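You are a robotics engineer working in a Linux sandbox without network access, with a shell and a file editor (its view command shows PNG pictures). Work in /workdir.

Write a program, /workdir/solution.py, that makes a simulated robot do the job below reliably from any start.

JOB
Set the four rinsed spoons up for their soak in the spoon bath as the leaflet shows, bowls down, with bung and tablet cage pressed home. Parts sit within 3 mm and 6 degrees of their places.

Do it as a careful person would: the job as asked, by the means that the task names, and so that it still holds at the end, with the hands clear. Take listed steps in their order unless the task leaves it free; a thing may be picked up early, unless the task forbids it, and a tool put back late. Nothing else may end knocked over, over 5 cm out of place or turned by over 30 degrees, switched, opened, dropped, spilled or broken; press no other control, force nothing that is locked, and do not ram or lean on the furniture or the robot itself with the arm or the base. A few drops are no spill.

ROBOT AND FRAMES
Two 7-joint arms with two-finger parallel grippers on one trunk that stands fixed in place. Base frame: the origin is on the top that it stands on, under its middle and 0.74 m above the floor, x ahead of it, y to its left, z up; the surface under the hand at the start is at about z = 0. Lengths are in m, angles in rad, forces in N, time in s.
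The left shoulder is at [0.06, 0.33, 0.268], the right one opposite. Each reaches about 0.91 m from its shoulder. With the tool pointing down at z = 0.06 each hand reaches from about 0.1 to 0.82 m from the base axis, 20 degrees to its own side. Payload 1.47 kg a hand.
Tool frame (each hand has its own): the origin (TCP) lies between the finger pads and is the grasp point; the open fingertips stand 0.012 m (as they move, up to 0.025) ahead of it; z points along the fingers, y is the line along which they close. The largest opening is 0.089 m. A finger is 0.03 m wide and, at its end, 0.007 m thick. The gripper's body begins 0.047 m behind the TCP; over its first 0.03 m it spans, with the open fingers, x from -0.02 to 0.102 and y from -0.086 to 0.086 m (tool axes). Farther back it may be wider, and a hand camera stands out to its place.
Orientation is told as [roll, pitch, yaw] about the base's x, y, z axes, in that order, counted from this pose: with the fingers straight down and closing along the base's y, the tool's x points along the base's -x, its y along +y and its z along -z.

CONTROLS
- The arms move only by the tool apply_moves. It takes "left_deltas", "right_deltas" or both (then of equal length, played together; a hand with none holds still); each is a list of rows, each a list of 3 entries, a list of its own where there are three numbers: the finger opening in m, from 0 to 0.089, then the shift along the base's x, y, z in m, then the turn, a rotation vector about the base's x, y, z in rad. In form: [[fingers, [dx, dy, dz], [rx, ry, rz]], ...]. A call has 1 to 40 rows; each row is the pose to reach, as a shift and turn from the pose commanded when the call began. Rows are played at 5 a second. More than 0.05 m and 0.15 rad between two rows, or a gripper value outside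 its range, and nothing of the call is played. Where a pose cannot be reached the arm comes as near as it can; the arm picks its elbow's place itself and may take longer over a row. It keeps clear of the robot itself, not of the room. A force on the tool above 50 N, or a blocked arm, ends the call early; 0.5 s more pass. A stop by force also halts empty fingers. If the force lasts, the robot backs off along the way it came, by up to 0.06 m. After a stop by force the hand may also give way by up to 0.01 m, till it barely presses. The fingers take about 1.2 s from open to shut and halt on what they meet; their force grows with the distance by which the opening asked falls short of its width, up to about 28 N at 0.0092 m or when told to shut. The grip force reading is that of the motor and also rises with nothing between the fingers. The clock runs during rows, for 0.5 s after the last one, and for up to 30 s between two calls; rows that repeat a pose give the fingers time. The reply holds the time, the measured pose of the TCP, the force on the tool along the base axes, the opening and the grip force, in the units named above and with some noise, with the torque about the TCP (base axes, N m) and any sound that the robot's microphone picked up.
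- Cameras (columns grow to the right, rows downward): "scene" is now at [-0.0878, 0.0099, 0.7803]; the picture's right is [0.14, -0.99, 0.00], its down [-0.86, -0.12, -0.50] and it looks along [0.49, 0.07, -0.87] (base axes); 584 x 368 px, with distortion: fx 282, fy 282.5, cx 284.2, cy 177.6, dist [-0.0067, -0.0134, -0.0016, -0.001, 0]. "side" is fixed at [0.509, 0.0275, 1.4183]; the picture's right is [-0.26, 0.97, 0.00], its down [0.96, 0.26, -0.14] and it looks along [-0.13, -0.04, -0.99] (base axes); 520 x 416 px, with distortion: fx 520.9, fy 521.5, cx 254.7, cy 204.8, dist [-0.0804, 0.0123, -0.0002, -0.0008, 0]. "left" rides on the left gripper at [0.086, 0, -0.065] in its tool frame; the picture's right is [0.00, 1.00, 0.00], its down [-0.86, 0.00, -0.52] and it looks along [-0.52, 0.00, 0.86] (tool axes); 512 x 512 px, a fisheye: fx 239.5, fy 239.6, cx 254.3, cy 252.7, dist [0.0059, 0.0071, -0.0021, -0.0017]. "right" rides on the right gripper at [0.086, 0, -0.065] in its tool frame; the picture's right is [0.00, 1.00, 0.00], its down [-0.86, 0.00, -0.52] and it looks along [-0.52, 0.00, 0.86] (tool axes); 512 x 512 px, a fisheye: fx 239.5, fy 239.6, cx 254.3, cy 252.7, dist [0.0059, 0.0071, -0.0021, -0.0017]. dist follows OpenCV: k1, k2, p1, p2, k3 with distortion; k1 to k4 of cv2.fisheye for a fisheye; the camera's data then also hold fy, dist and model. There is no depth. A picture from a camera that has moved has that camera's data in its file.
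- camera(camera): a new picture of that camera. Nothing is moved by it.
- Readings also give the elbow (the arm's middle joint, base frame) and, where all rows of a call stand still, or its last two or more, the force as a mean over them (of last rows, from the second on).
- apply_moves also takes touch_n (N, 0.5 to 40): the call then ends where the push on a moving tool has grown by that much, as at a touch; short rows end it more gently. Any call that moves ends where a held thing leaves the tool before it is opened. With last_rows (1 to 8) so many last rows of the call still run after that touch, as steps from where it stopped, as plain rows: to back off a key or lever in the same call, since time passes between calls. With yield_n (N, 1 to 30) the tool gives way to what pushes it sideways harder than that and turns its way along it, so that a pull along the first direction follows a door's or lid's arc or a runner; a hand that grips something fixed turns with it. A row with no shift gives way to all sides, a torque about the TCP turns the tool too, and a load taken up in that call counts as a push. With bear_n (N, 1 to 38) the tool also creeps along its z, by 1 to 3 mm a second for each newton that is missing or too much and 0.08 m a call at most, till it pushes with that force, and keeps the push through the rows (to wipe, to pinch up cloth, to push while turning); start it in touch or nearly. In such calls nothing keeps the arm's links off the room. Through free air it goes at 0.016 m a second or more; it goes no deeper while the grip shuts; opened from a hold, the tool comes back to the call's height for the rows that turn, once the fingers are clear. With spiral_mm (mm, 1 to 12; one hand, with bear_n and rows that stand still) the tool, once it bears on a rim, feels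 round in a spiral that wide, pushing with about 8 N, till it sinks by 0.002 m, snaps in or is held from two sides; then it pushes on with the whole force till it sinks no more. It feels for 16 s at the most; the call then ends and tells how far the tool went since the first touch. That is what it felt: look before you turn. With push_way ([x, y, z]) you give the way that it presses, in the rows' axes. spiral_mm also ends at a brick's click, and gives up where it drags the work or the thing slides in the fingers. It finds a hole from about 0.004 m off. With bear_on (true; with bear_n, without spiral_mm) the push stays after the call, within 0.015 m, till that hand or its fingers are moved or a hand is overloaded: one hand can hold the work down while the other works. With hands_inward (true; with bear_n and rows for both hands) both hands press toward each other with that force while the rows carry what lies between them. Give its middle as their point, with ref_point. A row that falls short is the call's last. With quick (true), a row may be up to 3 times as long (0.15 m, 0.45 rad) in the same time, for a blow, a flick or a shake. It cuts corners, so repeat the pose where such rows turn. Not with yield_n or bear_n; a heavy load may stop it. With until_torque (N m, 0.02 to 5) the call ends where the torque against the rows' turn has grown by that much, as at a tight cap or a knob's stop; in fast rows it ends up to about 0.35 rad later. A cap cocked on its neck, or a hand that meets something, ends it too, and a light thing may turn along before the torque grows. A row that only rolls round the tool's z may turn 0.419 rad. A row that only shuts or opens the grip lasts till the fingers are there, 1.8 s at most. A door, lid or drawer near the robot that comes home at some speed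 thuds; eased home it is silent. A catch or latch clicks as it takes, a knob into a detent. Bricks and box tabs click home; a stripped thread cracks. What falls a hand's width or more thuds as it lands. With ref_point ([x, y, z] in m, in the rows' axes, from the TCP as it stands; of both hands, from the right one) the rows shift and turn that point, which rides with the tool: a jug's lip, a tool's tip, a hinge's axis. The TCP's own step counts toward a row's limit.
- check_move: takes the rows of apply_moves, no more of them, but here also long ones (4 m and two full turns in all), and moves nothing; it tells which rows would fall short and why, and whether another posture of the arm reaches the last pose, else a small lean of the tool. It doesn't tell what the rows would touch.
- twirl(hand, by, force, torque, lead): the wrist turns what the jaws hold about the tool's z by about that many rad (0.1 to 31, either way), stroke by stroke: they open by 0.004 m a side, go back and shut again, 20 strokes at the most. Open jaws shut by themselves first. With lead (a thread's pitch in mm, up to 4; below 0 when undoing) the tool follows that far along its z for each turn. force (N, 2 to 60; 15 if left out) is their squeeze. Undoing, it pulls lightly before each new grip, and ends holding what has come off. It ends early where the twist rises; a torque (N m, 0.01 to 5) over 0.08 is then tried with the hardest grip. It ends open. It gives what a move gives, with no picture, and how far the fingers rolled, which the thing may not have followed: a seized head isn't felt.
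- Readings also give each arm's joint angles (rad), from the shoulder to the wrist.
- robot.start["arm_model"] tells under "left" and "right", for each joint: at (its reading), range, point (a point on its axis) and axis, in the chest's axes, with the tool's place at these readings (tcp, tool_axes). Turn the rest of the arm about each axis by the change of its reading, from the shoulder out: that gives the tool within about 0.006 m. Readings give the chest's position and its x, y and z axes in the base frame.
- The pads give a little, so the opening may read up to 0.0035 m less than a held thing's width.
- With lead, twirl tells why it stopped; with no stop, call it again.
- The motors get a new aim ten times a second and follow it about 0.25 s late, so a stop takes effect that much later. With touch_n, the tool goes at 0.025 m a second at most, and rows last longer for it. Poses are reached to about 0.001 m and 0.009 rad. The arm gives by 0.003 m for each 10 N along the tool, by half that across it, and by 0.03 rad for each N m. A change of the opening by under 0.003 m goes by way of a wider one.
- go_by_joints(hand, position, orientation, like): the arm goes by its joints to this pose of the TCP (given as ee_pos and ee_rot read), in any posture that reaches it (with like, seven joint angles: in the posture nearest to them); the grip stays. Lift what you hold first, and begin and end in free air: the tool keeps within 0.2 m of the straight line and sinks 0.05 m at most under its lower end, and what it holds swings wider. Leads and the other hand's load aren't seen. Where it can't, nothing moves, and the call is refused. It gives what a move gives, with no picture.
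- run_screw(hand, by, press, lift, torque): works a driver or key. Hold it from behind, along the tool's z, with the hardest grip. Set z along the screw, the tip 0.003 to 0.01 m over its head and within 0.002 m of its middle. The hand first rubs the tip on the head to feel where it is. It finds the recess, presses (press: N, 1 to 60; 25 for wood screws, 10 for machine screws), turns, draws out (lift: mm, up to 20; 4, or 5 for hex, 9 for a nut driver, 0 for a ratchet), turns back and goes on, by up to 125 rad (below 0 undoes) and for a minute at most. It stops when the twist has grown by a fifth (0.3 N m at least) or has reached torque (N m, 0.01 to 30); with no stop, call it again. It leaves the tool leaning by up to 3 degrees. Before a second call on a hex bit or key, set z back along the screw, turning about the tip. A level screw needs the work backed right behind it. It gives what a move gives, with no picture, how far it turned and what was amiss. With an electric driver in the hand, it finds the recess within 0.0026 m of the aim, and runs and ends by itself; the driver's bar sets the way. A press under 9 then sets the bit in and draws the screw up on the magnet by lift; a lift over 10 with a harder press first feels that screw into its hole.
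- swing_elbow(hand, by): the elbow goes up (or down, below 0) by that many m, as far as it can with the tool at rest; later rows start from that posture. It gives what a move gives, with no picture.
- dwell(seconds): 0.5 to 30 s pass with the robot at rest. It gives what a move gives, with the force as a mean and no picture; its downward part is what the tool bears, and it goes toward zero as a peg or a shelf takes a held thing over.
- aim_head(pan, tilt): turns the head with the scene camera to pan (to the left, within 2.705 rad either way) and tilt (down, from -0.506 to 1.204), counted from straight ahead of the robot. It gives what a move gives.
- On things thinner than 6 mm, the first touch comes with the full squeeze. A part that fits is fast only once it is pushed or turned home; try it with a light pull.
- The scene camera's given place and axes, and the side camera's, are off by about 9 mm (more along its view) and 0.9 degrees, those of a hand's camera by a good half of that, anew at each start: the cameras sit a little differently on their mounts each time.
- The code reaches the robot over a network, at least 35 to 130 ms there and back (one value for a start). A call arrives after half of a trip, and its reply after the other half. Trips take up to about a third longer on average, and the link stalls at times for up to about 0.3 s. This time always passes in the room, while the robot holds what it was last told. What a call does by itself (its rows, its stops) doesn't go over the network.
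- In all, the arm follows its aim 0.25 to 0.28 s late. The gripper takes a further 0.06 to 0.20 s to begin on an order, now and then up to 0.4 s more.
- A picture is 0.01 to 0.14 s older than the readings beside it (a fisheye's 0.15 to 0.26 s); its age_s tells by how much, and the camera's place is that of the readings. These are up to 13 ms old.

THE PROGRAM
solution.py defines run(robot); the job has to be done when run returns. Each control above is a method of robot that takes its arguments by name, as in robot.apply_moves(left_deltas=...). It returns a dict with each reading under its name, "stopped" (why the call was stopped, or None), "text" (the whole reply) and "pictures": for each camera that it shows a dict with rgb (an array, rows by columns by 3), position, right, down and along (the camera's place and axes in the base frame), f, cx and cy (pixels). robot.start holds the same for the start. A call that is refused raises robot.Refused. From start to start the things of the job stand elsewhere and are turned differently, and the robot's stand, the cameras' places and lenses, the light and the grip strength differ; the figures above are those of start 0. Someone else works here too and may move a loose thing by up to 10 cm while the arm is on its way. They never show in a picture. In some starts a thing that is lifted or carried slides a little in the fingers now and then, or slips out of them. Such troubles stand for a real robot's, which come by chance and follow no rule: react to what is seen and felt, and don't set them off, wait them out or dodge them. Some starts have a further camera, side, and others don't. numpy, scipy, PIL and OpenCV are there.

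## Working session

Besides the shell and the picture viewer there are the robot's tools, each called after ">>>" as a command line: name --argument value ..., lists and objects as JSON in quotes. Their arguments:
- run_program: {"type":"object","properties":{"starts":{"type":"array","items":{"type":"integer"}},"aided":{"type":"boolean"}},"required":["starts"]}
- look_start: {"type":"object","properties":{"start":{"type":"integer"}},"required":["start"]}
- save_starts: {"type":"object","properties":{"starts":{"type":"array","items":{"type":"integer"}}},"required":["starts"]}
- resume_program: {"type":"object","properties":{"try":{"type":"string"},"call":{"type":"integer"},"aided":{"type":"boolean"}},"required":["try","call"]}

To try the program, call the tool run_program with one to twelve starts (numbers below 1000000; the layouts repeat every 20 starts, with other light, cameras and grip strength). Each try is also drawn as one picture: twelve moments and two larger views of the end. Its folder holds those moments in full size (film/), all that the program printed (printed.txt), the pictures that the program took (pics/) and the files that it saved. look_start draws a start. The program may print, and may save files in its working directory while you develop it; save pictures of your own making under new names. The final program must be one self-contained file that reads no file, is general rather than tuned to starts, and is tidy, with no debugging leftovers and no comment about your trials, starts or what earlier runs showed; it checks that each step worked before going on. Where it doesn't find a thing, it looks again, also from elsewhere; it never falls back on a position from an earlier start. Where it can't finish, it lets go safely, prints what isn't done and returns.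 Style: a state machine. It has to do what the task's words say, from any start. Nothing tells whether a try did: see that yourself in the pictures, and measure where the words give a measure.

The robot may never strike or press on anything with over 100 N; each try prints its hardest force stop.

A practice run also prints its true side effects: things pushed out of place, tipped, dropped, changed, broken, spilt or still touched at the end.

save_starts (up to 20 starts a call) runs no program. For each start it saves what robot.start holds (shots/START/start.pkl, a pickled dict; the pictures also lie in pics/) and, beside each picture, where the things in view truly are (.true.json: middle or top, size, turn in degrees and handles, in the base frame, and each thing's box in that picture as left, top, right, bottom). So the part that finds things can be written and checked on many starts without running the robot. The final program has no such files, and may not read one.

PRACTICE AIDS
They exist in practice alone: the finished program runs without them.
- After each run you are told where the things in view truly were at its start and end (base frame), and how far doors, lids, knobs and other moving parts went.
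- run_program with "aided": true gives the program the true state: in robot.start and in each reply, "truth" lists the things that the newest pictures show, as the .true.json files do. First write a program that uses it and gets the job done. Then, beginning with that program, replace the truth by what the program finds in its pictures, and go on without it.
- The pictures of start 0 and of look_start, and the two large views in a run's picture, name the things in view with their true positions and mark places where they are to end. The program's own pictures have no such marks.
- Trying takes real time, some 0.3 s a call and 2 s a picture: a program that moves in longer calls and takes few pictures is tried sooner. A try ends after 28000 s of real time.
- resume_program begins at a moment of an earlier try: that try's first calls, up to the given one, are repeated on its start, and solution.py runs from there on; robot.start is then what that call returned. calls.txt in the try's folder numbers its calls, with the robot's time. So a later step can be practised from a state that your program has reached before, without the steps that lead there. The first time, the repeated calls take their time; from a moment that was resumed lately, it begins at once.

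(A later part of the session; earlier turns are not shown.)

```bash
    return [pose for _, pose in sorted(found, key=lambda guess: -guess[0])]
E
cat > src/f_plan.py <<'E'


# ---------------------------------------------------------------- planning


def posts(points):
    """The highest point over each small patch of the table, with a post of points under it."""
    points = points[np.argsort(-points[:, 2])]
    tops = points[np.unique((points[:, :2] / (4 * MM)).round(), axis=0, return_index=True)[1]]
    return np.concatenate([tops[tops[:, 2] > drop] - drop * Z for drop in np.arange(0, 0.5, 0.02)])


def robot_posts(arms):
    """Points on the head's mast and on the columns that carry the arms."""
    circle = np.array([heading(angle) for angle in np.arange(0, 2 * np.pi, 0.15)])
    rings = [0.058 * circle + 0.45 * Z, 0.035 * circle + [0.043, 0, 0.45]]
    rings += [radius * circle + [*arm.shoulder[:2], top] for arm in arms for radius, top in ((0.062, 0.33), (0.071, 0.015))]
    return posts(np.concatenate(rings))


def gripper_prisms(opening):
    """The gripper and the way it came: (x from, x to, half width, front, margin) in the tool's frame."""
    fingers = [(-0.015, 0.015, opening / 2 + out * MM, tip_reach(opening) - up * MM, 0)
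               for up, out in ((0, 8), (15, 11), (35, 17), (45, 33))]
    return np.array(fingers + [(-0.02, 0.102, 0.086, -0.047, 4 * MM), (-0.048, 0.048, 0.048, -0.077, 6 * MM)], np.float32)


def clearance(tool, opening, obstacles):
    """The gap between the gripper and the nearest obstacle point, below 0 where they overlap."""
    x, y, z = (~tool)(obstacles).astype(np.float32).T
    near = (np.abs(x - 0.03) < 0.12) & (np.abs(y) < 0.125) & (z < 0.065)
    x, y, z = x[near], np.abs(y[near]), z[near]
    return min(np.max([low - x, x - high, y - half, z - front], 0).min(initial=0.04) - margin
               for low, high, half, front, margin in gripper_prisms(opening))


def lowest(tool, opening):
    """The height of the gripper's lowest corner."""
    return min(tool([x, side * half, front])[2] - margin for low, high, half, front, margin in gripper_prisms(opening)
               for x in (low, high) for side in (1, -1))


def crowding(gap):
    """What it costs to work with so small a gap."""
    return 3 * max(0, 1 - gap / (7 * MM)) ** 2 + max(0, 1 - gap / (20 * MM))


def around(points, centre, radius=0.28):
    return points[np.linalg.norm(points[:, :2] - centre[:2], axis=1) < radius]


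@dataclass(eq=False)
class Grasp:
    hold: Pose  # the tool in the part's frame
    width: float
    opening: float
    cost: float
    arm: Arm = None


def upright_grasps(part, arms):
    """The grasps from above in which the part can go into the bath."""
    yaws = [0, np.pi]
    if part.round:
        column = min(arms, key=lambda arm: np.linalg.norm(arm.shoulder - part.pose.pos)).shoulder
        yaws = bearing((~part.pose)(column * [1, 1, 0])) + np.arange(24) * np.pi / 12
    for (x, tips, width), yaw, pitch, gap in itertools.product(part.holds, yaws, (0, 0.2, -0.2, 0.4, -0.38, -0.55, 0.6, 0.9), (9, 5)):
        axes = tool_axes(yaw, pitch)
        raised = 0 if part.shape is SPOON else max(0, 15 * abs(np.sin(pitch)) + 1.5 - tips)
        hold = Pose(np.array([x, 0, tips + raised]) * MM - tip_reach(width * MM) * axes[:, 2], axes)
        cost = 3 * abs(pitch) + 0.3 * raised + 0.012 * abs(x - part.holds[0][0]) + 0.1 * (9 - gap) + 2 * (tips < part.holds[0][1])
        yield Grasp(hold, width * MM, (width + 2 * gap) * MM, cost)
E
cat > src/g_job.py <<'E'


# ---------------------------------------------------------------- the job

TABLE = np.array([0.02, -0.56]), np.array([0.74, 0.56])
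# Eye, twist and pitch of the left hand's camera; the right hand mirrors them.
STATIONS = [([0.38, 0.40, 0.37], -1.6, 0.45), ([0.28, 0.24, 0.35], 0.0, 0.4), ([0.44, 0.22, 0.36], 1.6, 0.45), ([0.30, 0.02, 0.34], -0.9, 0.3)]
# Twist, distance, height and pitch of the views round the bath.
BATH_VIEWS = [(-2.14, 0.07, 0.20, 0.0), (-0.74, 0.0, 0.24, 0.45), (0.76, 0.07, 0.19, 0.0), (2.06, 0.02, 0.22, 0.3)]
STANDING = [4 * MM, 4 * MM, 0.7 * MM, 0.003, 0.003, 0.03]
RELEASE_GAP = 9 * MM


class GiveUp(Exception):
    pass


class Job:
    """The state machine: each state is a method that returns the next one."""

    def __init__(self, robot):
        self.arms = [Arm(robot, side) for side in ("left", "right")]
        self.parts = list_parts()
        self.bath = self.clutter = self.part = self.grasp = self.held = None
        self.surveys = 0

    @property
    def arm(self):
        return self.grasp.arm

    # ---- what is known about the table

    def obstacles(self):
        """Points on everything but the part in work."""
        things = [self.clutter, self.bath(BATH.points), self.bath(GUIDES)]
        things += [part.pose(np.r_[part.shape.points, part.shape.skin]) for part in self.parts if part.pose and part is not self.part]
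        return np.concatenate(things)

    def screens(self):
        return [(part.shape, part.pose) for part in self.parts if part.seated and part is not self.part]

    def is_free(self, part, pose):
        """Whether no other part is known to lie there."""
        middle = pose(part.shape.skin.mean(0))
        return all(np.linalg.norm(other.pose(other.shape.skin.mean(0)) - middle) > 9 * MM
                   for other in self.parts if other.pose and other is not part)

    def spot(self, part, chart, views):
        """Looks for the part standing outside the bath; returns whether it was found."""
        attitudes = [Pose(height * MM * Z) for height in part.rests]
        found = sightings(part, chart, views, attitudes, [4 * MM, 4 * MM, 2 * MM, 0.003, 0.003, 0.03],
                          lambda pose: np.abs((~self.bath)(pose.pos)[:2]).max() > 0.115 and self.is_free(part, pose))
        if not found or found[0][0] < 0.55:
            return False
        pose = found[0][1]
        part.pose = Pose([*pose.pos[:2], min(part.rests, key=lambda h: abs(h * MM - pose.pos[2])) * MM], turn(bearing(pose.axes[:, 0]) * Z))
        return True

    def track_bath(self, views, screens):
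        """Brings the pose of the bath and of what is in it up to date; returns whether it was seen."""
        spread = [5 * MM, 5 * MM, 0.7 * MM, 0.001, 0.001, 0.03]
        pose, score = fit(MARKED_BATH, self.bath, views, spread, (7, 4, 2.5, 1.5), screens)
        if score < 0.45:
            pose, _ = find_bath(views[-1:], self.bath.pos - 0.14, self.bath.pos + 0.14)
            pose, score = fit(MARKED_BATH, nearest_turn(pose or self.bath, self.bath), views[-1:], spread, (4, 2.5, 1.5))
        if score < 0.4:
            return False
        for part in self.parts:
            if part.seated:
                part.pose = pose * ~self.bath * part.pose
        self.bath = pose
        return True

    # ---- moving about

    def use(self, arm):
        """Takes the other arm out of the way."""
        for other in self.arms:
            if other is not arm:
                other.park()

    def travel(self, arm, goal):
        """Takes the tool to the goal, over whatever is in the way; returns whether it got there."""
        obstacles = self.obstacles()
        load = self.held(some(self.part.shape.points, 80)) if self.held else None
        tree, start, routes = cKDTree(obstacles), arm.tool, []
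        open_place = np.array([max(0.34, min(start.pos[0], goal.pos[0])), (start.pos[1] + goal.pos[1]) / 2])
        for extra, detour in itertools.product(np.arange(0, 0.21, 0.04), (False, True)):
            height = min(max(start.pos[2], goal.pos[2]) + extra, 0.36)
            stops = [backed(start, height), backed(goal, height)]
            if detour:
                stops[1:1] = [Pose([*open_place, height], stop.axes) for stop in stops]
            poses = [pose for a, b in zip(stops, stops[1:]) for pose in arm.path(a, b, 0.025)]
            gaps = [clearance(pose, arm.width, obstacles) for pose in [stops[0], *poses]]
            if load is not None:
                gaps = np.minimum(gaps, [tree.query(pose(load), distance_upper_bound=0.04)[0].min() for pose in [stops[0], *poses]])
            routes.append((crowding(min(gaps) - 6 * MM) + 3 * extra + 0.3 * detour, stops))
            if min(routes, key=lambda route: route[0])[0] <= 3 * extra + 0.3 * detour:
                break
        for stop in [*min(routes, key=lambda route: route[0])[1], goal]:
            if not arm.at(stop) and not arm.move(stop, 0.025 if self.held else 0.04):
                break
        if not arm.at(goal, 8 * MM, 0.06) and not arm.reply["stopped"] and (self.holding() or not self.held):
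            arm.move(backed(arm.tool, 0.2))
            return arm.swing(backed(goal, 0.2)) and arm.move(goal)
        return arm.at(goal, 8 * MM, 0.06)

    def holding(self):
        return self.held is not None and abs(self.arm.width - self.grasp.width) < min(4 * MM, self.grasp.width / 2)

    def best_seats(self, arm, hold, width, obstacles):
        """The part's seats with what each costs in this hold, the cheapest first."""
        options = []
        for seat in self.part.seats(self.bath):
            tool = seat * hold
            cost = crowding(clearance(tool, width + RELEASE_GAP, obstacles) + 2 * MM) + 0.05 * abs(arm.twist(tool) - arm.twist(arm.tool))
            options.append((cost + 50 * (lowest(tool, width) < 6 * MM), seat))
        options.sort(key=lambda option: option[0])
        return sorted(((cost + arm.posture(seat * hold)[0], seat) for cost, seat in options[:4]), key=lambda option: option[0])

    def plan(self):
        """The cheapest grasp in which an arm can both take the part and seat it."""
        part, obstacles = self.part, self.obstacles()
        near_part, near_bath = around(obstacles, part.pose.pos), around(obstacles, self.bath.pos)
        queue = []
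        for grasp in upright_grasps(part, self.arms):
            tool = part.pose * grasp.hold
            if lowest(tool, grasp.opening) > -1.5 * MM and tool.axes[2, 2] < -0.55:
                cost = grasp.cost + crowding(clearance(tool, grasp.opening, near_part))
                for arm in self.arms:
                    repeats = sum(arm is other and np.linalg.norm(tool.offset(old) * [30, 30, 30, 1, 1, 1]) < 0.3 for other, old in part.failed)
                    extra = 2 * repeats + 3 * max(0, -arm.outward * tool.pos[1])
                    queue.append((cost + extra, len(queue), 0, replace(grasp, arm=arm)))
        heapq.heapify(queue)
        while queue and queue[0][0] < 25:
            cost, number, stage, grasp = heapq.heappop(queue)
            arm, tool = grasp.arm, part.pose * grasp.hold
            if stage == 0:
                heapq.heappush(queue, (cost + max(arm.posture(pose)[0] for pose in (tool, tool.nudged([0, 0, -0.1, 0, 0, 0]))), number, 1, grasp))
            elif stage == 1:
                heapq.heappush(queue, (cost + 0.5 * self.best_seats(arm, grasp.hold, grasp.width, near_bath)[0][0], number, 2, grasp))
            else:
                self.use(arm)
                if arm.can_reach(tool) and any(cost < np.inf and arm.can_reach(seat * grasp.hold)
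                                               for cost, seat in self.best_seats(arm, grasp.hold, grasp.width, near_bath)):
                    return grasp
        raise GiveUp(f"no way to take hold of the {part.name}")

    # ---- the states

    def survey(self):
        """Both hands look over the table: camera mounts, bath, clutter and parts."""
        self.surveys += 1
        if self.surveys > 3:
            raise GiveUp("the bath was not found")
        overview, points = [], []
        for arm in self.arms:
            self.use(arm)
            arm.mount, arm.bias, triples = np.zeros(6), np.zeros(3), []
            for eye, twist, pitch in STATIONS:
                station = arm.viewpoint(np.array(eye) * [1, arm.outward, 1], twist + 0.3 * (self.surveys - 1), pitch)
                if arm.swing(station):
                    triples.append([arm.look()])
                    for shift in (0.04 * X, -0.04 * arm.outward * Y):
                        arm.move(station + shift)
                        triples[-1].append(arm.look())
            views = [triple[0] for triple in triples]
            guess, _ = max((find_bath([view], (0.1, -0.25), (0.55, 0.25), rough=True) for view in views),
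                           key=lambda found: found[1], default=(None, 0))
            if guess is None:
                return self.survey
            for twist, distance, height, pitch in BATH_VIEWS:
                eye = guess.pos * [1, 1, 0] - distance * heading(arm.facing(guess.pos) + twist * arm.outward) + height * Z
                if arm.swing(arm.viewpoint(eye, twist, pitch)):
                    views.append(arm.look())
            arm.park()
            bath, score = calibrate(views, guess)
            if score < 0.5:
                return self.survey
            arm.bias = bath.pos[2] * Z
            arm.take(arm.reply)
            self.bath = bath + -arm.bias
            triples = [[view.mapped(Pose(-arm.bias)) for view in triple] for triple in triples]
            overview += [first for first, _, _ in triples]
            points += [relief([middle, first, last]) for first, middle, last in triples]
        chart = Chart(overview, *TABLE)
        for part in sorted(self.parts, key=lambda part: -part.typical):
            self.spot(part, chart, overview)
        points = np.concatenate(points)
        known = [self.bath(BATH.points), self.bath(GUIDES), self.bath(FLOOR_MARKS.points)]
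        known += [part.pose(np.r_[part.shape.points, part.shape.skin]) for part in self.parts if part.pose]
        apart = cKDTree(np.concatenate(known) * [1, 1, 0.5]).query(points * [1, 1, 0.5])[0] > 9 * MM
        apart &= np.abs((~self.bath)(points)[:, :2]).max(1) > 0.112
        self.clutter = np.concatenate([posts(points[apart]), robot_posts(self.arms)])
        return self.choose

    def choose(self):
        """Takes up the first part that is not yet in its place."""
        self.part = next((part for part in self.parts if not part.seated), None)
        if self.part is None:
            return self.finish
        self.part.tries += 1
        if self.part.tries > 10:
            raise GiveUp(f"the {self.part.name} would not go into its place")
        return self.reach if self.part.pose else self.find

    def find(self):
        """Looks for the part again: round where it was last, then all over the table."""
        raise GiveUp(f"the {self.part.name} was not found")

    def reach(self):
        """Brings the open fingers over the part and checks where it lies."""
        part = self.part
        self.grasp = self.plan()
        arm, tool = self.arm, part.pose * self.grasp.hold
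        arm.grip = self.grasp.opening
        part.failed.append((arm, tool))
        if not self.travel(arm, tool.nudged([0, 0, -0.11, 0, 0, 0])):
            return self.choose
        views = []
        for back in (0.11, 0.05):
            goal = (part.pose * self.grasp.hold).nudged([0, 0, -back, 0, 0, 0])
            if views and not arm.move(goal, 0.005, touch_n=5):
                return self.withdraw
            views.append(arm.look())
            pose, score = refine(part, part.pose, views, STANDING, self.screens(), (7, 4, 2.5, 1.5))
            if score < 0.22:
                part.failed.pop()
                arm.move(tool.nudged([0, 0, -0.11, 0, 0, 0]))
                return self.find
            if part.round:
                self.grasp.hold = Pose(axes=pose.axes.T @ part.pose.axes) * self.grasp.hold
            part.pose = pose
        return self.grip

    def grip(self):
        """Lowers the fingers round the part and shuts them."""
        arm, tool = self.arm, self.part.pose * self.grasp.hold
        arm.settle(tool.nudged([0, 0, -0.035, 0, 0, 0]))
        arm.move(tool, 0.005, touch_n=4)
        if np.linalg.norm(arm.tool.pos - tool.pos) > 2.5 * MM:
            return self.withdraw
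        if not arm.reply["stopped"]:
            arm.settle(tool)
        arm.fingers(0.0)
        arm.play([arm.tool])
        self.held = ~self.grasp.hold + (~arm.tool)(tool.pos) * [1, 0, 1]
        if not self.holding():
            self.held = None
            arm.fingers(self.grasp.opening)
            return self.withdraw
        self.part.failed.pop()
        return self.carry

    def withdraw(self):
        """Draws the empty fingers back from a grasp that did not come off."""
        self.arm.move(backed(self.arm.tool, 0.14), 0.015)
        return self.choose

    def carry(self):
        """Lifts the part and brings it over its seat."""
        arm, hold = self.arm, ~self.held
        arm.move(backed(arm.tool, arm.tool.pos[2] + 0.085 - min(self.part.pose.pos[2], 0.02)), 0.015)
        for cost, seat in self.best_seats(arm, hold, self.grasp.width, around(self.obstacles(), self.bath.pos)):
            if not self.holding():
                return self.dropped
            over = seat * hold + (0.085 - seat.pos[2]) * Z
            if cost < np.inf and arm.can_reach(seat * hold) and self.travel(arm, over):
                self.seat = ~self.bath * seat
                return self.insert
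        return self.put_back if self.holding() else self.dropped

    def insert(self):
        """Measures bath and part, lowers the part till it touches and presses it home."""
        arm, part, views, missed = self.arm, self.part, [], []
        low = 0.03 if part.round else 0.058
        for attempt in range(9):
            views = views[-1:] + [arm.look()]
            if not self.holding():
                return self.dropped
            if not self.track_bath(views[-1:], self.screens() + [(part.shape, arm.tool * self.held)]):
                return self.put_back
            seat = self.bath * self.seat
            if len(views) == 1 or np.linalg.norm((seat.pos - (arm.tool * self.held).pos)[:2]) > 0.02:
                if np.linalg.norm((seat.pos - (arm.tool * self.held).pos)[:2]) > 0.02:
                    self.travel(arm, seat * ~self.held + (0.085 - seat.pos[2]) * Z)
                    views = []
                else:
                    arm.move(seat * ~self.held + (low + 0.008 - seat.pos[2]) * Z, 0.015, rest=1)
                continue
            guesses = slides(part, self.held, views)
            held = next((pose for pose in guesses if all(abs(pose.pos[0] - x) > 2 * MM for x in missed)), guesses[0])
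            held, _ = fit(part.shape, held, [view.mapped(~view.tool) for view in views], [1e-4, 1e-4, 1e-4, 1e-4, 1e-4, 1e-4] if part.round
                          else [1e-5, 7e-4, 1e-5, 1e-3, 1e-4, 5e-3], (3, 2))
            goal = seat * ~held
            arm.settle(goal + (low - seat.pos[2]) * Z)
            if self.push_home(goal):
                self.held = held
                return self.release
            if not self.holding():
                return self.dropped
            if part.round and attempt > 1:
                missed.append(held.pos[0])
            arm.move(arm.tool + (goal.pos[2] + low + 0.003 * (attempt % 2) - seat.pos[2] - arm.tool.pos[2]) * Z, 0.015)
        return self.put_back

    def push_home(self, goal):
        """Lowers the tool toward the goal till the part bears; returns whether it is home."""
        arm = self.arm
        arm.move(goal + -6 * MM * Z, 0.003, touch_n=4)
        heard, short = str(arm.reply.get("heard")), arm.tool.pos[2] - goal.pos[2]
        if not self.part.snaps or short > 8 * MM:
            return self.holding() and short < (2 if self.part.round else 4) * MM
        arm.play([arm.tool] * 8, bear_n=11, push_way=[0, 0, -1])
        heard += str(arm.reply.get("heard"))
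        arm.move(arm.tool + 3 * MM * Z)
        return "snap" in heard

    def release(self):
        """Lets go and draws the fingers out of the bath."""
        arm = self.arm
        self.part.pose, self.held = self.bath * self.seat, None
        arm.grip = self.grasp.width + RELEASE_GAP
        arm.play([arm.tool + (0.5 * MM + 0.3 * MM * max(0, arm.force[2] - 1)) * Z] * 4)
        arm.move(arm.tool + (0.14 - arm.tool.pos[2]) * Z, 0.015)
        return self.verify

    def verify(self):
        """Checks by sight that the part sits where it should."""
        part = self.part
        self.arm.grip = 0.06
        self.arm.move(self.arm.tool + 0.02 * Z)
        views = [self.arm.look()]
        self.track_bath(views, self.screens() + [(part.shape, part.pose)])
        pose, score = refine(part, self.bath * self.seat, views, STANDING, self.screens(), (7, 4, 2.5, 1.5))
        distance, angle = part.misplacement(pose, self.bath)
        part.pose, part.seated = pose, part.snaps or (score > 0.2 and distance < 2.5 * MM and angle < 0.08)
        return self.choose if part.seated or score > 0.2 else self.find

    def put_back(self):
        raise GiveUp(f"the {self.part.name} would not go into its place")

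    def dropped(self):
        """The part has left the fingers: notes where, and looks for it."""
        self.part.pose, self.held = self.arm.tool * self.held, None
        return self.find

    def finish(self):
        for arm in self.arms:
            arm.park()
        print("Done: all parts are in the bath.")

    def run(self):
        state = self.survey
        try:
            while state:
                state = state()
        except GiveUp as trouble:
            print(f"Stopped: {trouble}. Not in place:", ", ".join(part.name for part in self.parts if not part.seated))


def run(robot):
    Job(robot).run()
E
sed -i 's/^import itertools$/import heapq\nimport itertools/; s/from dataclasses import dataclass, field/from dataclasses import dataclass, field, replace/' src/a_geometry.py
cat > src/dbg.py <<'E'


import json, time as _time, traceback, pickle
LOG = []
TAG = ['']
JOB = []
def _j(v):
    if isinstance(v, Pose): return dict(pos=v.pos.tolist(), axes=v.axes.tolist())
    if isinstance(v, np.ndarray): return v.tolist()
    if isinstance(v, (np.floating, np.integer, np.bool_)): return v.item()
    if isinstance(v, (list, tuple)): return [_j(u) for u in v]
    if isinstance(v, dict): return {k: _j(u) for k, u in v.items()}
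    if isinstance(v, (str, int, float, bool)) or v is None: return v
    return getattr(v, 'name', getattr(v, 'side', None))
def note(tag, **k): LOG.append(dict(tag=tag, **_j(k)))
class Spy:
    def __init__(self, robot): self.r, self.start, self.Refused, self.n, self.pic = robot, robot.start, robot.Refused, 0, 0
    def __getattr__(self, name):
        def call(**k):
            self.n += 1
            try: r = getattr(self.r, name)(**k)
            except self.Refused as e:
                note('refused', call=name, n=self.n, why=str(e)[:200]); raise
            if name == 'camera':
                self.pic += 1; a = [a for a in JOB[0].arms if a.side == k['camera']][0]
                note(TAG[0], pic=self.pic, n=self.n, side=a.side, pos=a.tool.pos + a.bias, axes=a.tool.axes, w=a.width, truth=r.get('truth', []), mount=a.mount, bias=a.bias)
            elif name == 'check_move': note('check', n=self.n, text=r['text'])
            elif name != 'dwell':
                s = k.get('hand') or ('left' if 'left_deltas' in k else 'right')
                note('call', call=name, n=self.n, side=s, t=r['time'], pos=r[s + '_ee_pos'], rot=r[s + '_ee_rot'], w=r[s + '_grip_width'], F=r[s + '_ft_force'], T=r[s + '_torque'], q=r[s + '_joint angles'], stop=r['stopped'], heard=r.get('heard'),
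                     opt={a: b for a, b in k.items() if a in ('touch_n', 'bear_n', 'spiral_mm')}, text=[l for l in r['text'].split('\n') if not l.startswith(('left_', 'right_', 'chest', 'head', 'time', 'truth', 'stopped', 'heard'))])
            return r
        return call
def _state(name):
    f = getattr(Job, name)
    def g(self):
        TAG[0] = name; t = _time.process_time()
        note('state', state=name, name=self.part and self.part.name, n=self.arms[0].robot.n, pose=self.part and self.part.pose, bath=self.bath, held=self.held)
        r = f(self); note('cpu', state=name, s=_time.process_time() - t)
        if name == 'survey' and self.clutter is not None:
            note('parts', poses={p.name: p.pose for p in self.parts}, mounts={a.side: a.mount for a in self.arms}, bias={a.side: a.bias for a in self.arms}, bath=self.bath); np.save('clutter.npy', self.clutter.astype(np.float32))
        return r
    g.__name__ = name; setattr(Job, name, g)
for _n in 'survey choose find reach grip withdraw carry insert release verify put_back dropped finish hand_over stage inspect'.split():
    if hasattr(Job, _n): _state(_n)
def _spy(owner, name, show):
    f = getattr(owner, name) if owner else globals()[name]
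    def g(*a, **k):
        r = f(*a, **k); note(name, **show(a, r)); return r
    setattr(owner, name, g) if owner else globals().__setitem__(name, g)
_spy(Job, 'plan', lambda a, r: dict(side=r.arm.side, tool=a[0].part.pose * r.hold, hold=r.hold, opening=r.opening, gap=clearance(a[0].part.pose * r.hold, r.opening, a[0].obstacles())))
_spy(Job, 'push_home', lambda a, r: dict(ok=r, goal=a[1], tool=a[0].arm.tool, seat=a[0].bath * a[0].seat))
_spy(Job, 'track_bath', lambda a, r: dict(ok=r, bath=a[0].bath))
_spy(None, 'sightings', lambda a, r: dict(name=a[0].name, found=r[:3]))
_spy(None, 'slides', lambda a, r: dict(held=a[1], best=r[0]))
_refine = refine
def refine(*a, **k):
    r = _refine(*a, **k)
    if TAG[0] not in ('survey', 'find'): note('refine', name=a[0].name, was=a[1], pose=r[0], score=r[1])
    return r
def run(robot):
    job = Job(Spy(robot)); JOB.append(job)
    try: job.run()
    except Exception: print(traceback.format_exc()[-900:])
    finally: json.dump(LOG, open('log.json', 'w'))
E
cat > build.sh <<'E'
#!/bin/bash
cd /workdir
if [ "$1" = final ]; then cat src/[a-z]_*.py > solution.py; else cat src/[a-z]_*.py src/dbg.py > solution.py; fi
python3 -c "import solution" && wc -l solution.py
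E
chmod +x build.sh; ./build.sh
cat > fake.py <<'E'
"""offline stand-in: kinematic robot that replays the pictures of a recorded survey"""
from T import *
import S
class Fake:
    class Refused(Exception): pass
    def __init__(s,d,start):
        s.start=pickle.load(open(f'shots/{start}/start.pkl','rb'));s.state={k:v for k,v in s.start.items() if k.startswith(('left','right'))};s.P=pics(d);s.i=0
    def r(s): return dict(s.state,stopped=None,time=0,text='')
    def go_by_joints(s,hand,position,orientation,like):
        s.state[hand+'_ee_pos']=position;s.state[hand+'_ee_rot']=orientation;return s.r()
    def apply_moves(s,**k):
        for h in('left','right'):
            if h+'_deltas' in k:
                g,d,r=k[h+'_deltas'][-1];s.state[h+'_ee_pos']=(np.array(s.state[h+'_ee_pos'])+d).tolist();s.state[h+'_grip_width']=g
                s.state[h+'_ee_rot']=(Rotation.from_rotvec(r)*Rotation.from_euler('xyz',s.state[h+'_ee_rot'])).as_euler('xyz').tolist()
        return s.r()
    def dwell(s,seconds): return s.r()
    def check_move(s,**k): return dict(text='ok')
    def camera(s,camera):
        e=s.P[s.i];s.i+=1;c=json.load(open(e['file'][:-4]+'.json'));c['rgb']=cv2.imread(e['file'])[:,:,::-1];return dict(pictures={camera:c})
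if __name__=='__main__':
    f=Fake(sys.argv[1],sys.argv[2]);j=Job(f);t=time.time();j.survey();print('survey',time.time()-t,len(j.clutter))
    for p in j.parts:
        j.part=p;t=time.time();g=j.plan();tool=p.pose*g.hold;t1=time.time()
        j.travel(g.arm,tool.nudged([0,0,-.11,0,0,0]))
        print(p.name,p.pose.pos*1000,g.arm.side,'yaw %.2f pitch %.2f'%(tool_yaw(tool.axes),np.arcsin(tool.axes[2,0])),g.hold.pos*1000,g.opening,'gap %.1f'%(1000*clearance(tool,g.opening,j.obstacles())),'%.1f %.1f'%(t1-t,time.time()-t1))
        p.pose=p.seats(j.bath)[0];p.seated=True
E
python3 fake.py data/012_start4 4
```

```text
1241 solution.py
survey 26.633476734161377 35205
bung [ 489.19 -209.56    0.  ] right yaw 1.06 pitch 0.00 [ 0.    0.   33.19] 0.0337 gap 7.1 0.2 0.0
tablet [320.3  394.64   0.  ] left yaw 1.29 pitch -0.20 [-1.38 -4.8  29.65] 0.040600000000000004 gap 3.4 0.2 0.0
tablet cage [383.44  90.67   0.  ] left yaw 3.03 pitch 0.00 [ 0.   0.  28.4] 0.0545 gap 12.6 5.1 0.0
blue comb [283.52 179.81   4.  ] left yaw -3.14 pitch -0.20 [ 4.93 -0.   36.31] 0.0147 gap 1.5 0.1 0.0
white comb [283.97 224.75   4.  ] left yaw 3.14 pitch 0.00 [ 0.    0.   36.81] 0.0227 gap 12.8 0.3 0.0
white spoon [ 283.52 -207.83   23.  ] left yaw 0.00 pitch -0.20 [ 7.53  0.   24.13] 0.027100000000000003 gap -1.5 0.7 0.2
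first brown spoon [ 283.81 -152.93   23.  ] right yaw -3.14 pitch 0.00 [12.5   0.   24.63] 0.027100000000000003 gap -1.0 0.2 0.0
second brown spoon [ 284.01 -317.97   23.  ] right yaw -3.14 pitch 0.00 [12.5   0.   24.63] 0.019100000000000002 gap -5.0 0.1 0.0
red spoon [ 283.84 -263.03   23.  ] right yaw 3.14 pitch 0.00 [12.5   0.   24.63] 0.027100000000000003 gap -0.6 0.2 0.0
weight bar [284.12 269.63   4.  ] left yaw -3.14 pitch 0.00 [ 0.    0.   38.99] 0.0261 gap 5.6 0.1 0.0
```

```bash
cd /workdir; ls; ls src data runs 2>/dev/null | head -80; wc -l src/*.py; cat build.sh
```

```text
K.py
S.py
T.py
ba.py
build.sh
cal.pkl
dat.py
data
detail.py
fake.py
fit0.py
geo.py
lib0.py
mont.py
pics
runs
shots
showlog.py
solution.py
src
start0
t_cal.py
t_cal2.py
t_col.py
t_fit.py
t_hand.py
t_ik.py
t_search.py
t_shape.py
t_show.py
t_st.py
data:
010_start2
011_start10
011_start14
011_start17
011_start4
011_start5
011_start6
011_start7
012_start4
check.json
check2.json

runs:
002_start0
003_start3
004_start3
005_start5
006_start0
006_start10
006_start12
006_start13
006_start14
006_start15
006_start17
006_start2
006_start4
006_start6
006_start7
007_start0
008_start0
010_start2
011_start10
011_start14
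011_start17
011_start4
011_start5
011_start6
011_start7
012_start4
013_start10
014_start10

src:
a_geometry.py
b_vision.py
c_search.py
d_arm.py
dbg.py
e_parts.py
f_plan.py
g_job.py
mech.py
motion.py
press.py
survey.py
x1.py
x2.py
  165 src/a_geometry.py
  140 src/b_vision.py
  175 src/c_search.py
  160 src/d_arm.py
   65 src/dbg.py
  101 src/e_parts.py
   72 src/f_plan.py
  363 src/g_job.py
  105 src/mech.py
   75 src/motion.py
   15 src/press.py
  101 src/survey.py
   20 src/x1.py
   18 src/x2.py
 1575 total
#!/bin/bash
cd /workdir
if [ "$1" = final ]; then cat src/[a-z]_*.py > solution.py; else cat src/[a-z]_*.py src/dbg.py > solution.py; fi
python3 -c "import solution" && wc -l solution.py
```

```bash
cd /workdir; cat src/a_geometry.py src/b_vision.py
```

```text
"""Sets four spoons up in the spoon bath, with bung, tablet, cage, combs and weight bar."""
import copy
import heapq
import itertools
from dataclasses import dataclass, field, replace

import cv2
import numpy as np
from scipy.optimize import least_squares
from scipy.spatial import cKDTree
from scipy.spatial.transform import Rotation

# ---------------------------------------------------------------- geometry

MM = 0.001
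X, Y, Z = np.eye(3)
TOOL_DOWN = np.diag([-1.0, 1.0, -1.0])


def unit(vectors):
    return vectors / (np.linalg.norm(vectors, axis=-1, keepdims=True) + 1e-12)


def wrap(angle):
    return (angle + np.pi) % (2 * np.pi) - np.pi


def turn(vector):
    return cv2.Rodrigues(np.asarray(vector, float))[0]


def turn_vector(matrix):
    return Rotation.from_matrix(matrix).as_rotvec()


def heading(yaw):
    return np.array([np.cos(yaw), np.sin(yaw), 0.0])


def bearing(vector):
    return np.arctan2(vector[1], vector[0])


class Pose:
    """A rigid placement: pose(points) maps points, a * b chains, ~a inverts."""

    def __init__(self, pos=(0, 0, 0), axes=np.eye(3)):
        self.pos, self.axes = np.array(pos, float), np.array(axes, float)

    def __call__(self, points):
        return np.asarray(points) @ self.axes.T + self.pos

    def __mul__(self, other):
        return Pose(self(other.pos), self.axes @ other.axes)

    def __invert__(self):
        return Pose(-self.pos @ self.axes, self.axes.T)

    def __add__(self, shift):
        return Pose(self.pos + shift, self.axes)

    def nudged(self, step):
        """Shifted by step[:3] and turned by step[3:], both in its own axes."""
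        return self * Pose(step[:3], turn(step[3:]))

    def offset(self, other):
        """The step that nudges this pose onto the other."""
        return np.r_[(other.pos - self.pos) @ self.axes, turn_vector(self.axes.T @ other.axes)]


def tool_axes(yaw, pitch=0.0):
    return turn(yaw * Z) @ turn(pitch * Y) @ TOOL_DOWN


class Shape:
    """A solid made of lofts (stacks of rings, in mm), as triangles and samples of its convex edges."""

    def __init__(self, *lofts, spacing=2.5 * MM):
        triangles, edges = [], []
        for rings in lofts:
            caps = rings[[0, -1]].mean(1, keepdims=True) + 0 * rings[:1]
            rings = np.concatenate([caps[:1], rings, caps[1:]]) * MM
            a, d = rings[:-1], rings[1:]
            b, c = np.roll(a, -1, 1), np.roll(d, -1, 1)
            normals = unit(np.cross(c - a, d - b))
            triangles += [np.stack(t, 2).reshape(-1, 3, 3) for t in ((a[1:], b[1:], c[1:]), (a[:-1], c[:-1], d[:-1]))]
            edges.append(np.stack([a[1:], b[1:], normals[1:], normals[:-1]], 2).reshape(-1, 4, 3))
            edges.append(np.stack([a, d, np.roll(normals, 1, 1), normals], 2).reshape(-1, 4, 3))
        self.triangles = np.concatenate(triangles)
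        start, end, left, right = np.concatenate(edges).transpose(1, 0, 2)
        convex = np.sum(np.cross(left, right) * unit(end - start), 1) > 0.02
        counts = np.ceil(np.linalg.norm(end - start, axis=1) / spacing - 0.3).astype(int) * convex
        index = np.repeat(np.arange(len(counts)), counts)
        along = np.concatenate([(np.arange(n) + 0.5) / n for n in counts if n])[:, None]
        self.points = start[index] + along * (end - start)[index]
        self.tangents = unit(end - start)[index]
        self.faces = np.stack([left[index], right[index]])
        self.sharp = np.sum(left * right, 1)[index] < 0.8
        random = np.random.default_rng(0)
        area = np.linalg.norm(np.cross(*(self.triangles[:, 1:] - self.triangles[:, :1]).transpose(1, 0, 2)), axis=1)
        chosen = self.triangles[random.choice(len(area), 400, p=area / area.sum())]
        self.skin = np.einsum("nk,nkd->nd", random.dirichlet([2, 2, 2], 400), chosen)

    def across(self, direction):
        """The same solid with only those edges that run roughly in this direction."""
        shape, keep = copy.copy(self), np.abs(self.tangents @ direction) > 0.8
        shape.points, shape.tangents, shape.faces, shape.sharp = self.points[keep], self.tangents[keep], self.faces[:, keep], self.sharp[keep]
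        return shape

    def hides(self, eye, points):
        """Which points lie behind the solid as seen from the eye, all in its own frame."""
        corners = self.triangles - eye
        normal = np.cross(corners[:, 1] - corners[:, 0], corners[:, 2] - corners[:, 0])
        depth = np.sum(normal * corners[:, 0], 1)
        corners, normal, depth = corners[depth < 0], normal[depth < 0], depth[depth < 0]
        rays = points - eye - 1.5 * MM * unit(points - eye)
        hit = rays @ normal.T < depth
        for i in range(3):
            hit &= rays @ np.cross(corners[:, i - 1], corners[:, i]).T < 0
        return hit.any(1)

    def outline(self, eye):
        """Indices of the edge samples that show from the eye."""
        facing = np.sum(self.faces * (eye - self.points), 2) > 0
        index = np.flatnonzero((facing[0] != facing[1]) | (facing[0] & self.sharp))
        return index[~self.hides(eye, self.points[index])]


def lathe(profile, centre=(0, 0), sides=28):
    """Loft round an upright axis from (radius, height) pairs."""
    circle = [heading(a) for a in np.arange(sides) * 2 * np.pi / sides]
    return np.array([[r * c + [*centre, z] for c in circle] for r, z in profile])


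def beam(sections):
    """Loft along x from (x, width, bottom, top) sections."""
    return np.array([[[x, -w / 2, low], [x, w / 2, low], [x, w / 2, high], [x, -w / 2, high]]
                     for x, w, low, high in sections], float)


def tray(profile, half, corner):
    """Loft round a rounded rectangle from (outset, height) pairs."""
    angles = np.radians([q + a for q in (0, 90, 180, 270) for a in (0, 30, 60, 90)])
    centres = np.repeat([[1, 1, 0], [-1, 1, 0], [-1, -1, 0], [1, -1, 0]], 4, 0) * [half[0] - corner, half[1] - corner, 0]
    return np.array([[c + (corner + out) * heading(a) + z * Z for c, a in zip(centres, angles)] for out, z in profile])


def comb(gap):
    flank = [(-gap / 2 - 4.8, 34), (-gap / 2, 25), (-gap / 2 + 0.01, 20)]
    notch = flank + [(-x, z) for x, z in flank[::-1]]
    top = [(-101, 34)] + [(middle + x, z) for middle in (-70.5, -23.5, 23.5, 70.5) for x, z in notch] + [(101, 34)]
    return Shape(beam([(x, 4.8, 0, z) for x, z in top]))


BUNG = Shape(lathe([(10.5, 0), (10.5, 4.5), (13.6, 4.51), (13.6, 6), (7.6, 6.01), (7.6, 16.7)]))
TABLET = Shape(lathe([(11.0, 0.2), (11.0, 12.6)]))
CAGE = Shape(lathe([(16, 15), (16, 0.3), (18.3, 0.3), (18.3, 17)], sides=36))
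BAR = Shape(beam([(x, 7.3, 0, z) for x, z in ((-101, 9.3), (-19.4, 9.3), (-19.39, 37.7), (19.39, 37.7), (19.4, 9.3), (101, 9.3))]))
SPOON = Shape(beam([(x, w, 1.7, 3.8) for x, w in ((-94.7, 20.8), (-50, 18.4), (-43, 9.7), (44, 8.9), (58, 22.6))]),
              lathe([(20.2, 1)] + [(20.2 * np.cos(a), 2.8 + 20 * np.sin(a)) for a in np.arange(0, 1.5, 0.28)], (74.9, 0)))
DRAIN, RING = (50.4, 9.05), (-48.1, -16.05)
MARKS = lathe([(10.85, 10.6), (10.85, 10.7)], DRAIN), lathe([(14.8, 6.1), (14.8, 6.2)], RING)
WALLS = tray([(2.5, 0), (2.5, 49), (7.2, 49.01), (7.2, 52), (0, 52), (0, 6)], (102.5, 104.5), 3)
FLOOR_MARKS, BATH, MARKED_BATH = Shape(*MARKS), Shape(WALLS, spacing=5 * MM), Shape(WALLS, *MARKS, spacing=3.5 * MM)
GUIDES = np.array([[x, y + side, 45] for x in (-98, -94, 94, 98) for y in (33, -17, -67) for side in (-6, 0, 6)]) * MM


# ---------------------------------------------------------------- pictures

CAMERA_PLACE = np.array([0.086, 0.0, -0.065])
BODY_ROW = 410
FINGER_PROFILE = [(0, 7, 13), (35, 11, 15), (42, 17, 15), (58, 33, 15), (72, 42, 15)]
OPPONENT = np.array([[1 / 3, 1 / 3, 1 / 3], [1, -1, 0], [-0.5, -0.5, 1]], np.float32)


def tip_reach(opening):
    """How far the fingertips stand ahead of the TCP."""
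    return np.sqrt(0.055 ** 2 - (opening / 2 - 0.0089) ** 2) - 0.0298


class View:
    """A hand camera's picture; it shares its arm's correction of the camera's mount."""

    def __init__(self, picture, tool, opening, mount):
        self.lens = {key: picture[key] for key in ("f", "fy", "cx", "cy", "dist")}
        u, _, vt = np.linalg.svd(np.array([picture[key] for key in ("right", "down", "along")]).T)
        self.nominal = Pose(picture["position"], u @ vt)
        self.tool, self.opening, self.mount = tool, opening, mount
        self.rgb = np.asarray(picture["rgb"], np.uint8)
        self.usable = self.clear_of_gripper()
        colours = self.rgb[self.usable][::7] + 4.0
        tint = colours / colours.mean(1, keepdims=True)
        neutral = np.abs(tint - np.median(tint, 0)).max(1) < 0.06
        self.grey = np.median(tint[neutral], 0) * np.median(colours[neutral])

    @property
    def camera(self):
        return self.nominal.nudged(self.mount)

    def pixels(self, points, camera=None):
        x, y, z = np.moveaxis((~(camera or self.camera))(points), -1, 0)
        radius = np.hypot(x, y) + 1e-12
        angle = np.arctan2(radius, z)
        scale = angle * np.polyval([*self.lens["dist"][::-1], 1], np.minimum(angle, 1.4) ** 2) / radius
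        return np.stack([self.lens["f"] * scale * x + self.lens["cx"], self.lens["fy"] * scale * y + self.lens["cy"]], -1)

    def clear_of_gripper(self):
        mask = cv2.circle(np.zeros(self.rgb.shape[:2], np.uint8), (256, 256), 270, 1, -1)
        for side, pair in itertools.product((1, -1), zip(FINGER_PROFILE, FINGER_PROFILE[1:])):
            corners = [[x * MM, side * (self.opening / 2 + y * MM), tip_reach(self.opening) - up * MM]
                       for up, out, half in pair for y in (0, out) for x in (-half, half)]
            cv2.fillConvexPoly(mask, cv2.convexHull(self.pixels(self.tool(corners)).round().astype(np.int32)), 0)
        mask[BODY_ROW:] = 0
        return cv2.erode(mask, np.ones((5, 5)), borderValue=0) > 0

    def sees(self, pixels):
        cols, rows = np.moveaxis(np.clip(pixels.round().astype(int), 0, np.array(self.usable.shape[::-1]) - 1), -1, 0)
        return self.usable[rows, cols]

    def shows(self, points):
        """Which points are in the picture and not behind the gripper."""
        pixels = self.pixels(points)
        between_fingers = np.abs((~self.tool)(points)[:, 1]) < self.opening / 2 + MM
        return self.sees(pixels) | (between_fingers & (pixels[:, 1] > 3) & (pixels[:, 1] < BODY_ROW))

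    def mapped(self, change):
        """The same view with its camera and tool carried over into another frame."""
        view = copy.copy(self)
        view.nominal, view.tool = change * self.nominal, change * self.tool
        return view

    def colours(self, pixels):
        """Brightness, red-green and blue-yellow at a grid of pixels, relative to the picture's grey."""
        image = ((self.rgb + np.float32(4)) / self.grey.astype(np.float32)) @ OPPONENT.T
        return cv2.remap(image, pixels.astype(np.float32), None, cv2.INTER_LINEAR)

    def edges(self, points, tangents, reach):
        """For each edge sample: the nearby edge pixel, the normal there and a weight from 0 to 1."""
        pixels = self.pixels(points)
        along = self.pixels(points + 0.1 * MM * tangents) - pixels
        length = np.linalg.norm(along, axis=1) * np.linalg.norm(points - self.camera.pos, axis=1) / (0.1 * MM * self.lens["f"])
        along = unit(along)
        normals = along @ [[0, 1], [-1, 0]]
        steps = np.arange(-reach - 2.5, reach + 2.6, 0.5)
        grid = pixels[:, None, None] + np.array([-1.2, 0, 1.2])[:, None, None] * along[:, None, None] \
            + steps[:, None] * normals[:, None, None]
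        strips = self.colours(grid.reshape(len(points), -1, 2)).reshape(*grid.shape[:3], 3)
        profile = strips.mean(1)
        across = np.linalg.norm(cv2.filter2D(profile, -1, np.array([[-1, -2, -3, -2, 0, 2, 3, 2, 1]]) / 18), axis=2)
        sideways = np.linalg.norm(strips[:, 2] - strips[:, 0], axis=2) / 2.4
        contrast = across / (profile[..., 0] + 0.25)
        clear = contrast ** 2 / (contrast ** 2 + 0.02 ** 2) / (1 + (sideways / (0.5 * across + 1e-6)) ** 2)
        before, middle, after = across[:, 4:-6], across[:, 5:-5], across[:, 6:-4]
        peak = (middle >= before) & (middle > after)
        shift = steps[5:-5] + 0.25 * (before - after) / np.minimum(before - 2 * middle + after, -1e-9)
        weight = clear[:, 5:-5] * peak
        best = np.argmax(weight * middle ** 0.3 * np.exp(-(steps[5:-5] / reach) ** 2), 1)
        shift, weight = (a[np.arange(len(best)), best] for a in (shift * peak, weight))
        return pixels + shift[:, None] * normals, normals, weight * (length > 0.3)


def fit(shape, pose, views, spread, reaches=(3, 2, 1.5, 1.5), screens=(), mount=None):
    """Moves the pose, within its spread (six standard deviations), onto the edges in the views.

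    Screens are (shape, pose) pairs that may hide it. A given mount is corrected too, in place.
    Returns the pose and the share of its outline that the pictures confirm.
    """
    prior, shown = pose, []
    for view in views:
        eye = view.camera.pos
        index = shape.outline((~pose)(eye))
        index = index[view.shows(pose(shape.points[index]))]
        for other, place in screens:
            index = index[~other.hides((~place)(eye), (~place * pose)(shape.points[index]))]
        if len(index) > 2:
            shown.append((view, shape.points[index], shape.tangents[index]))
    if not shown:
        return pose, 0.0
    stiffness = np.r_[1 / np.asarray(spread) ** 2, [] if mount is None else [1 / 0.01 ** 2] * 6]
    for reach in reaches:
        errors, slopes, weights = [], [], []
        for view, points, tangents in shown:
            found, normals, weight = view.edges(pose(points), tangents @ pose.axes.T, reach)
            pixels = view.pixels(pose(points))
            slope = np.stack([np.sum((view.pixels(pose(points) + 1e-6 * a) - pixels) * normals, 1) for a in np.eye(3)], 1) / 1e-6
            blocks = [(points, slope @ pose.axes)]
            if mount is not None:
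                blocks.append(((~view.camera * pose)(points), -slope @ view.camera.axes))
            slopes.append(np.hstack([m for arm, push in blocks for m in (push, np.cross(arm, push))]))
            errors.append(np.sum((found - pixels) * normals, 1))
            weights.append(weight)
        errors, slopes, weights = map(np.concatenate, (errors, slopes, weights))
        drift = np.r_[prior.offset(pose), [] if mount is None else mount]
        step = np.zeros(len(drift))
        for _ in range(6):
            trust = weights / (1 + ((errors - slopes @ step) / (reach / 3)) ** 2)
            step = np.linalg.solve(slopes.T @ (slopes * trust[:, None]) + np.diag(stiffness),
                                   slopes.T @ (trust * errors) - stiffness * drift)
        pose = pose.nudged(step[:6])
        if mount is not None:
            mount += step[6:]
    confirmed = weights * np.exp(-(errors - slopes @ step) ** 2)
    lengthwise = np.concatenate([np.abs(tangents[:, 0]) > 0.95 for _, _, tangents in shown])
    shares = [confirmed[group].sum() / (group.sum() + 3) for group in (lengthwise, ~lengthwise) if group.sum() > 5]
    return pose, np.prod(shares) ** (1 / len(shares)) if shares else 0.0
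```

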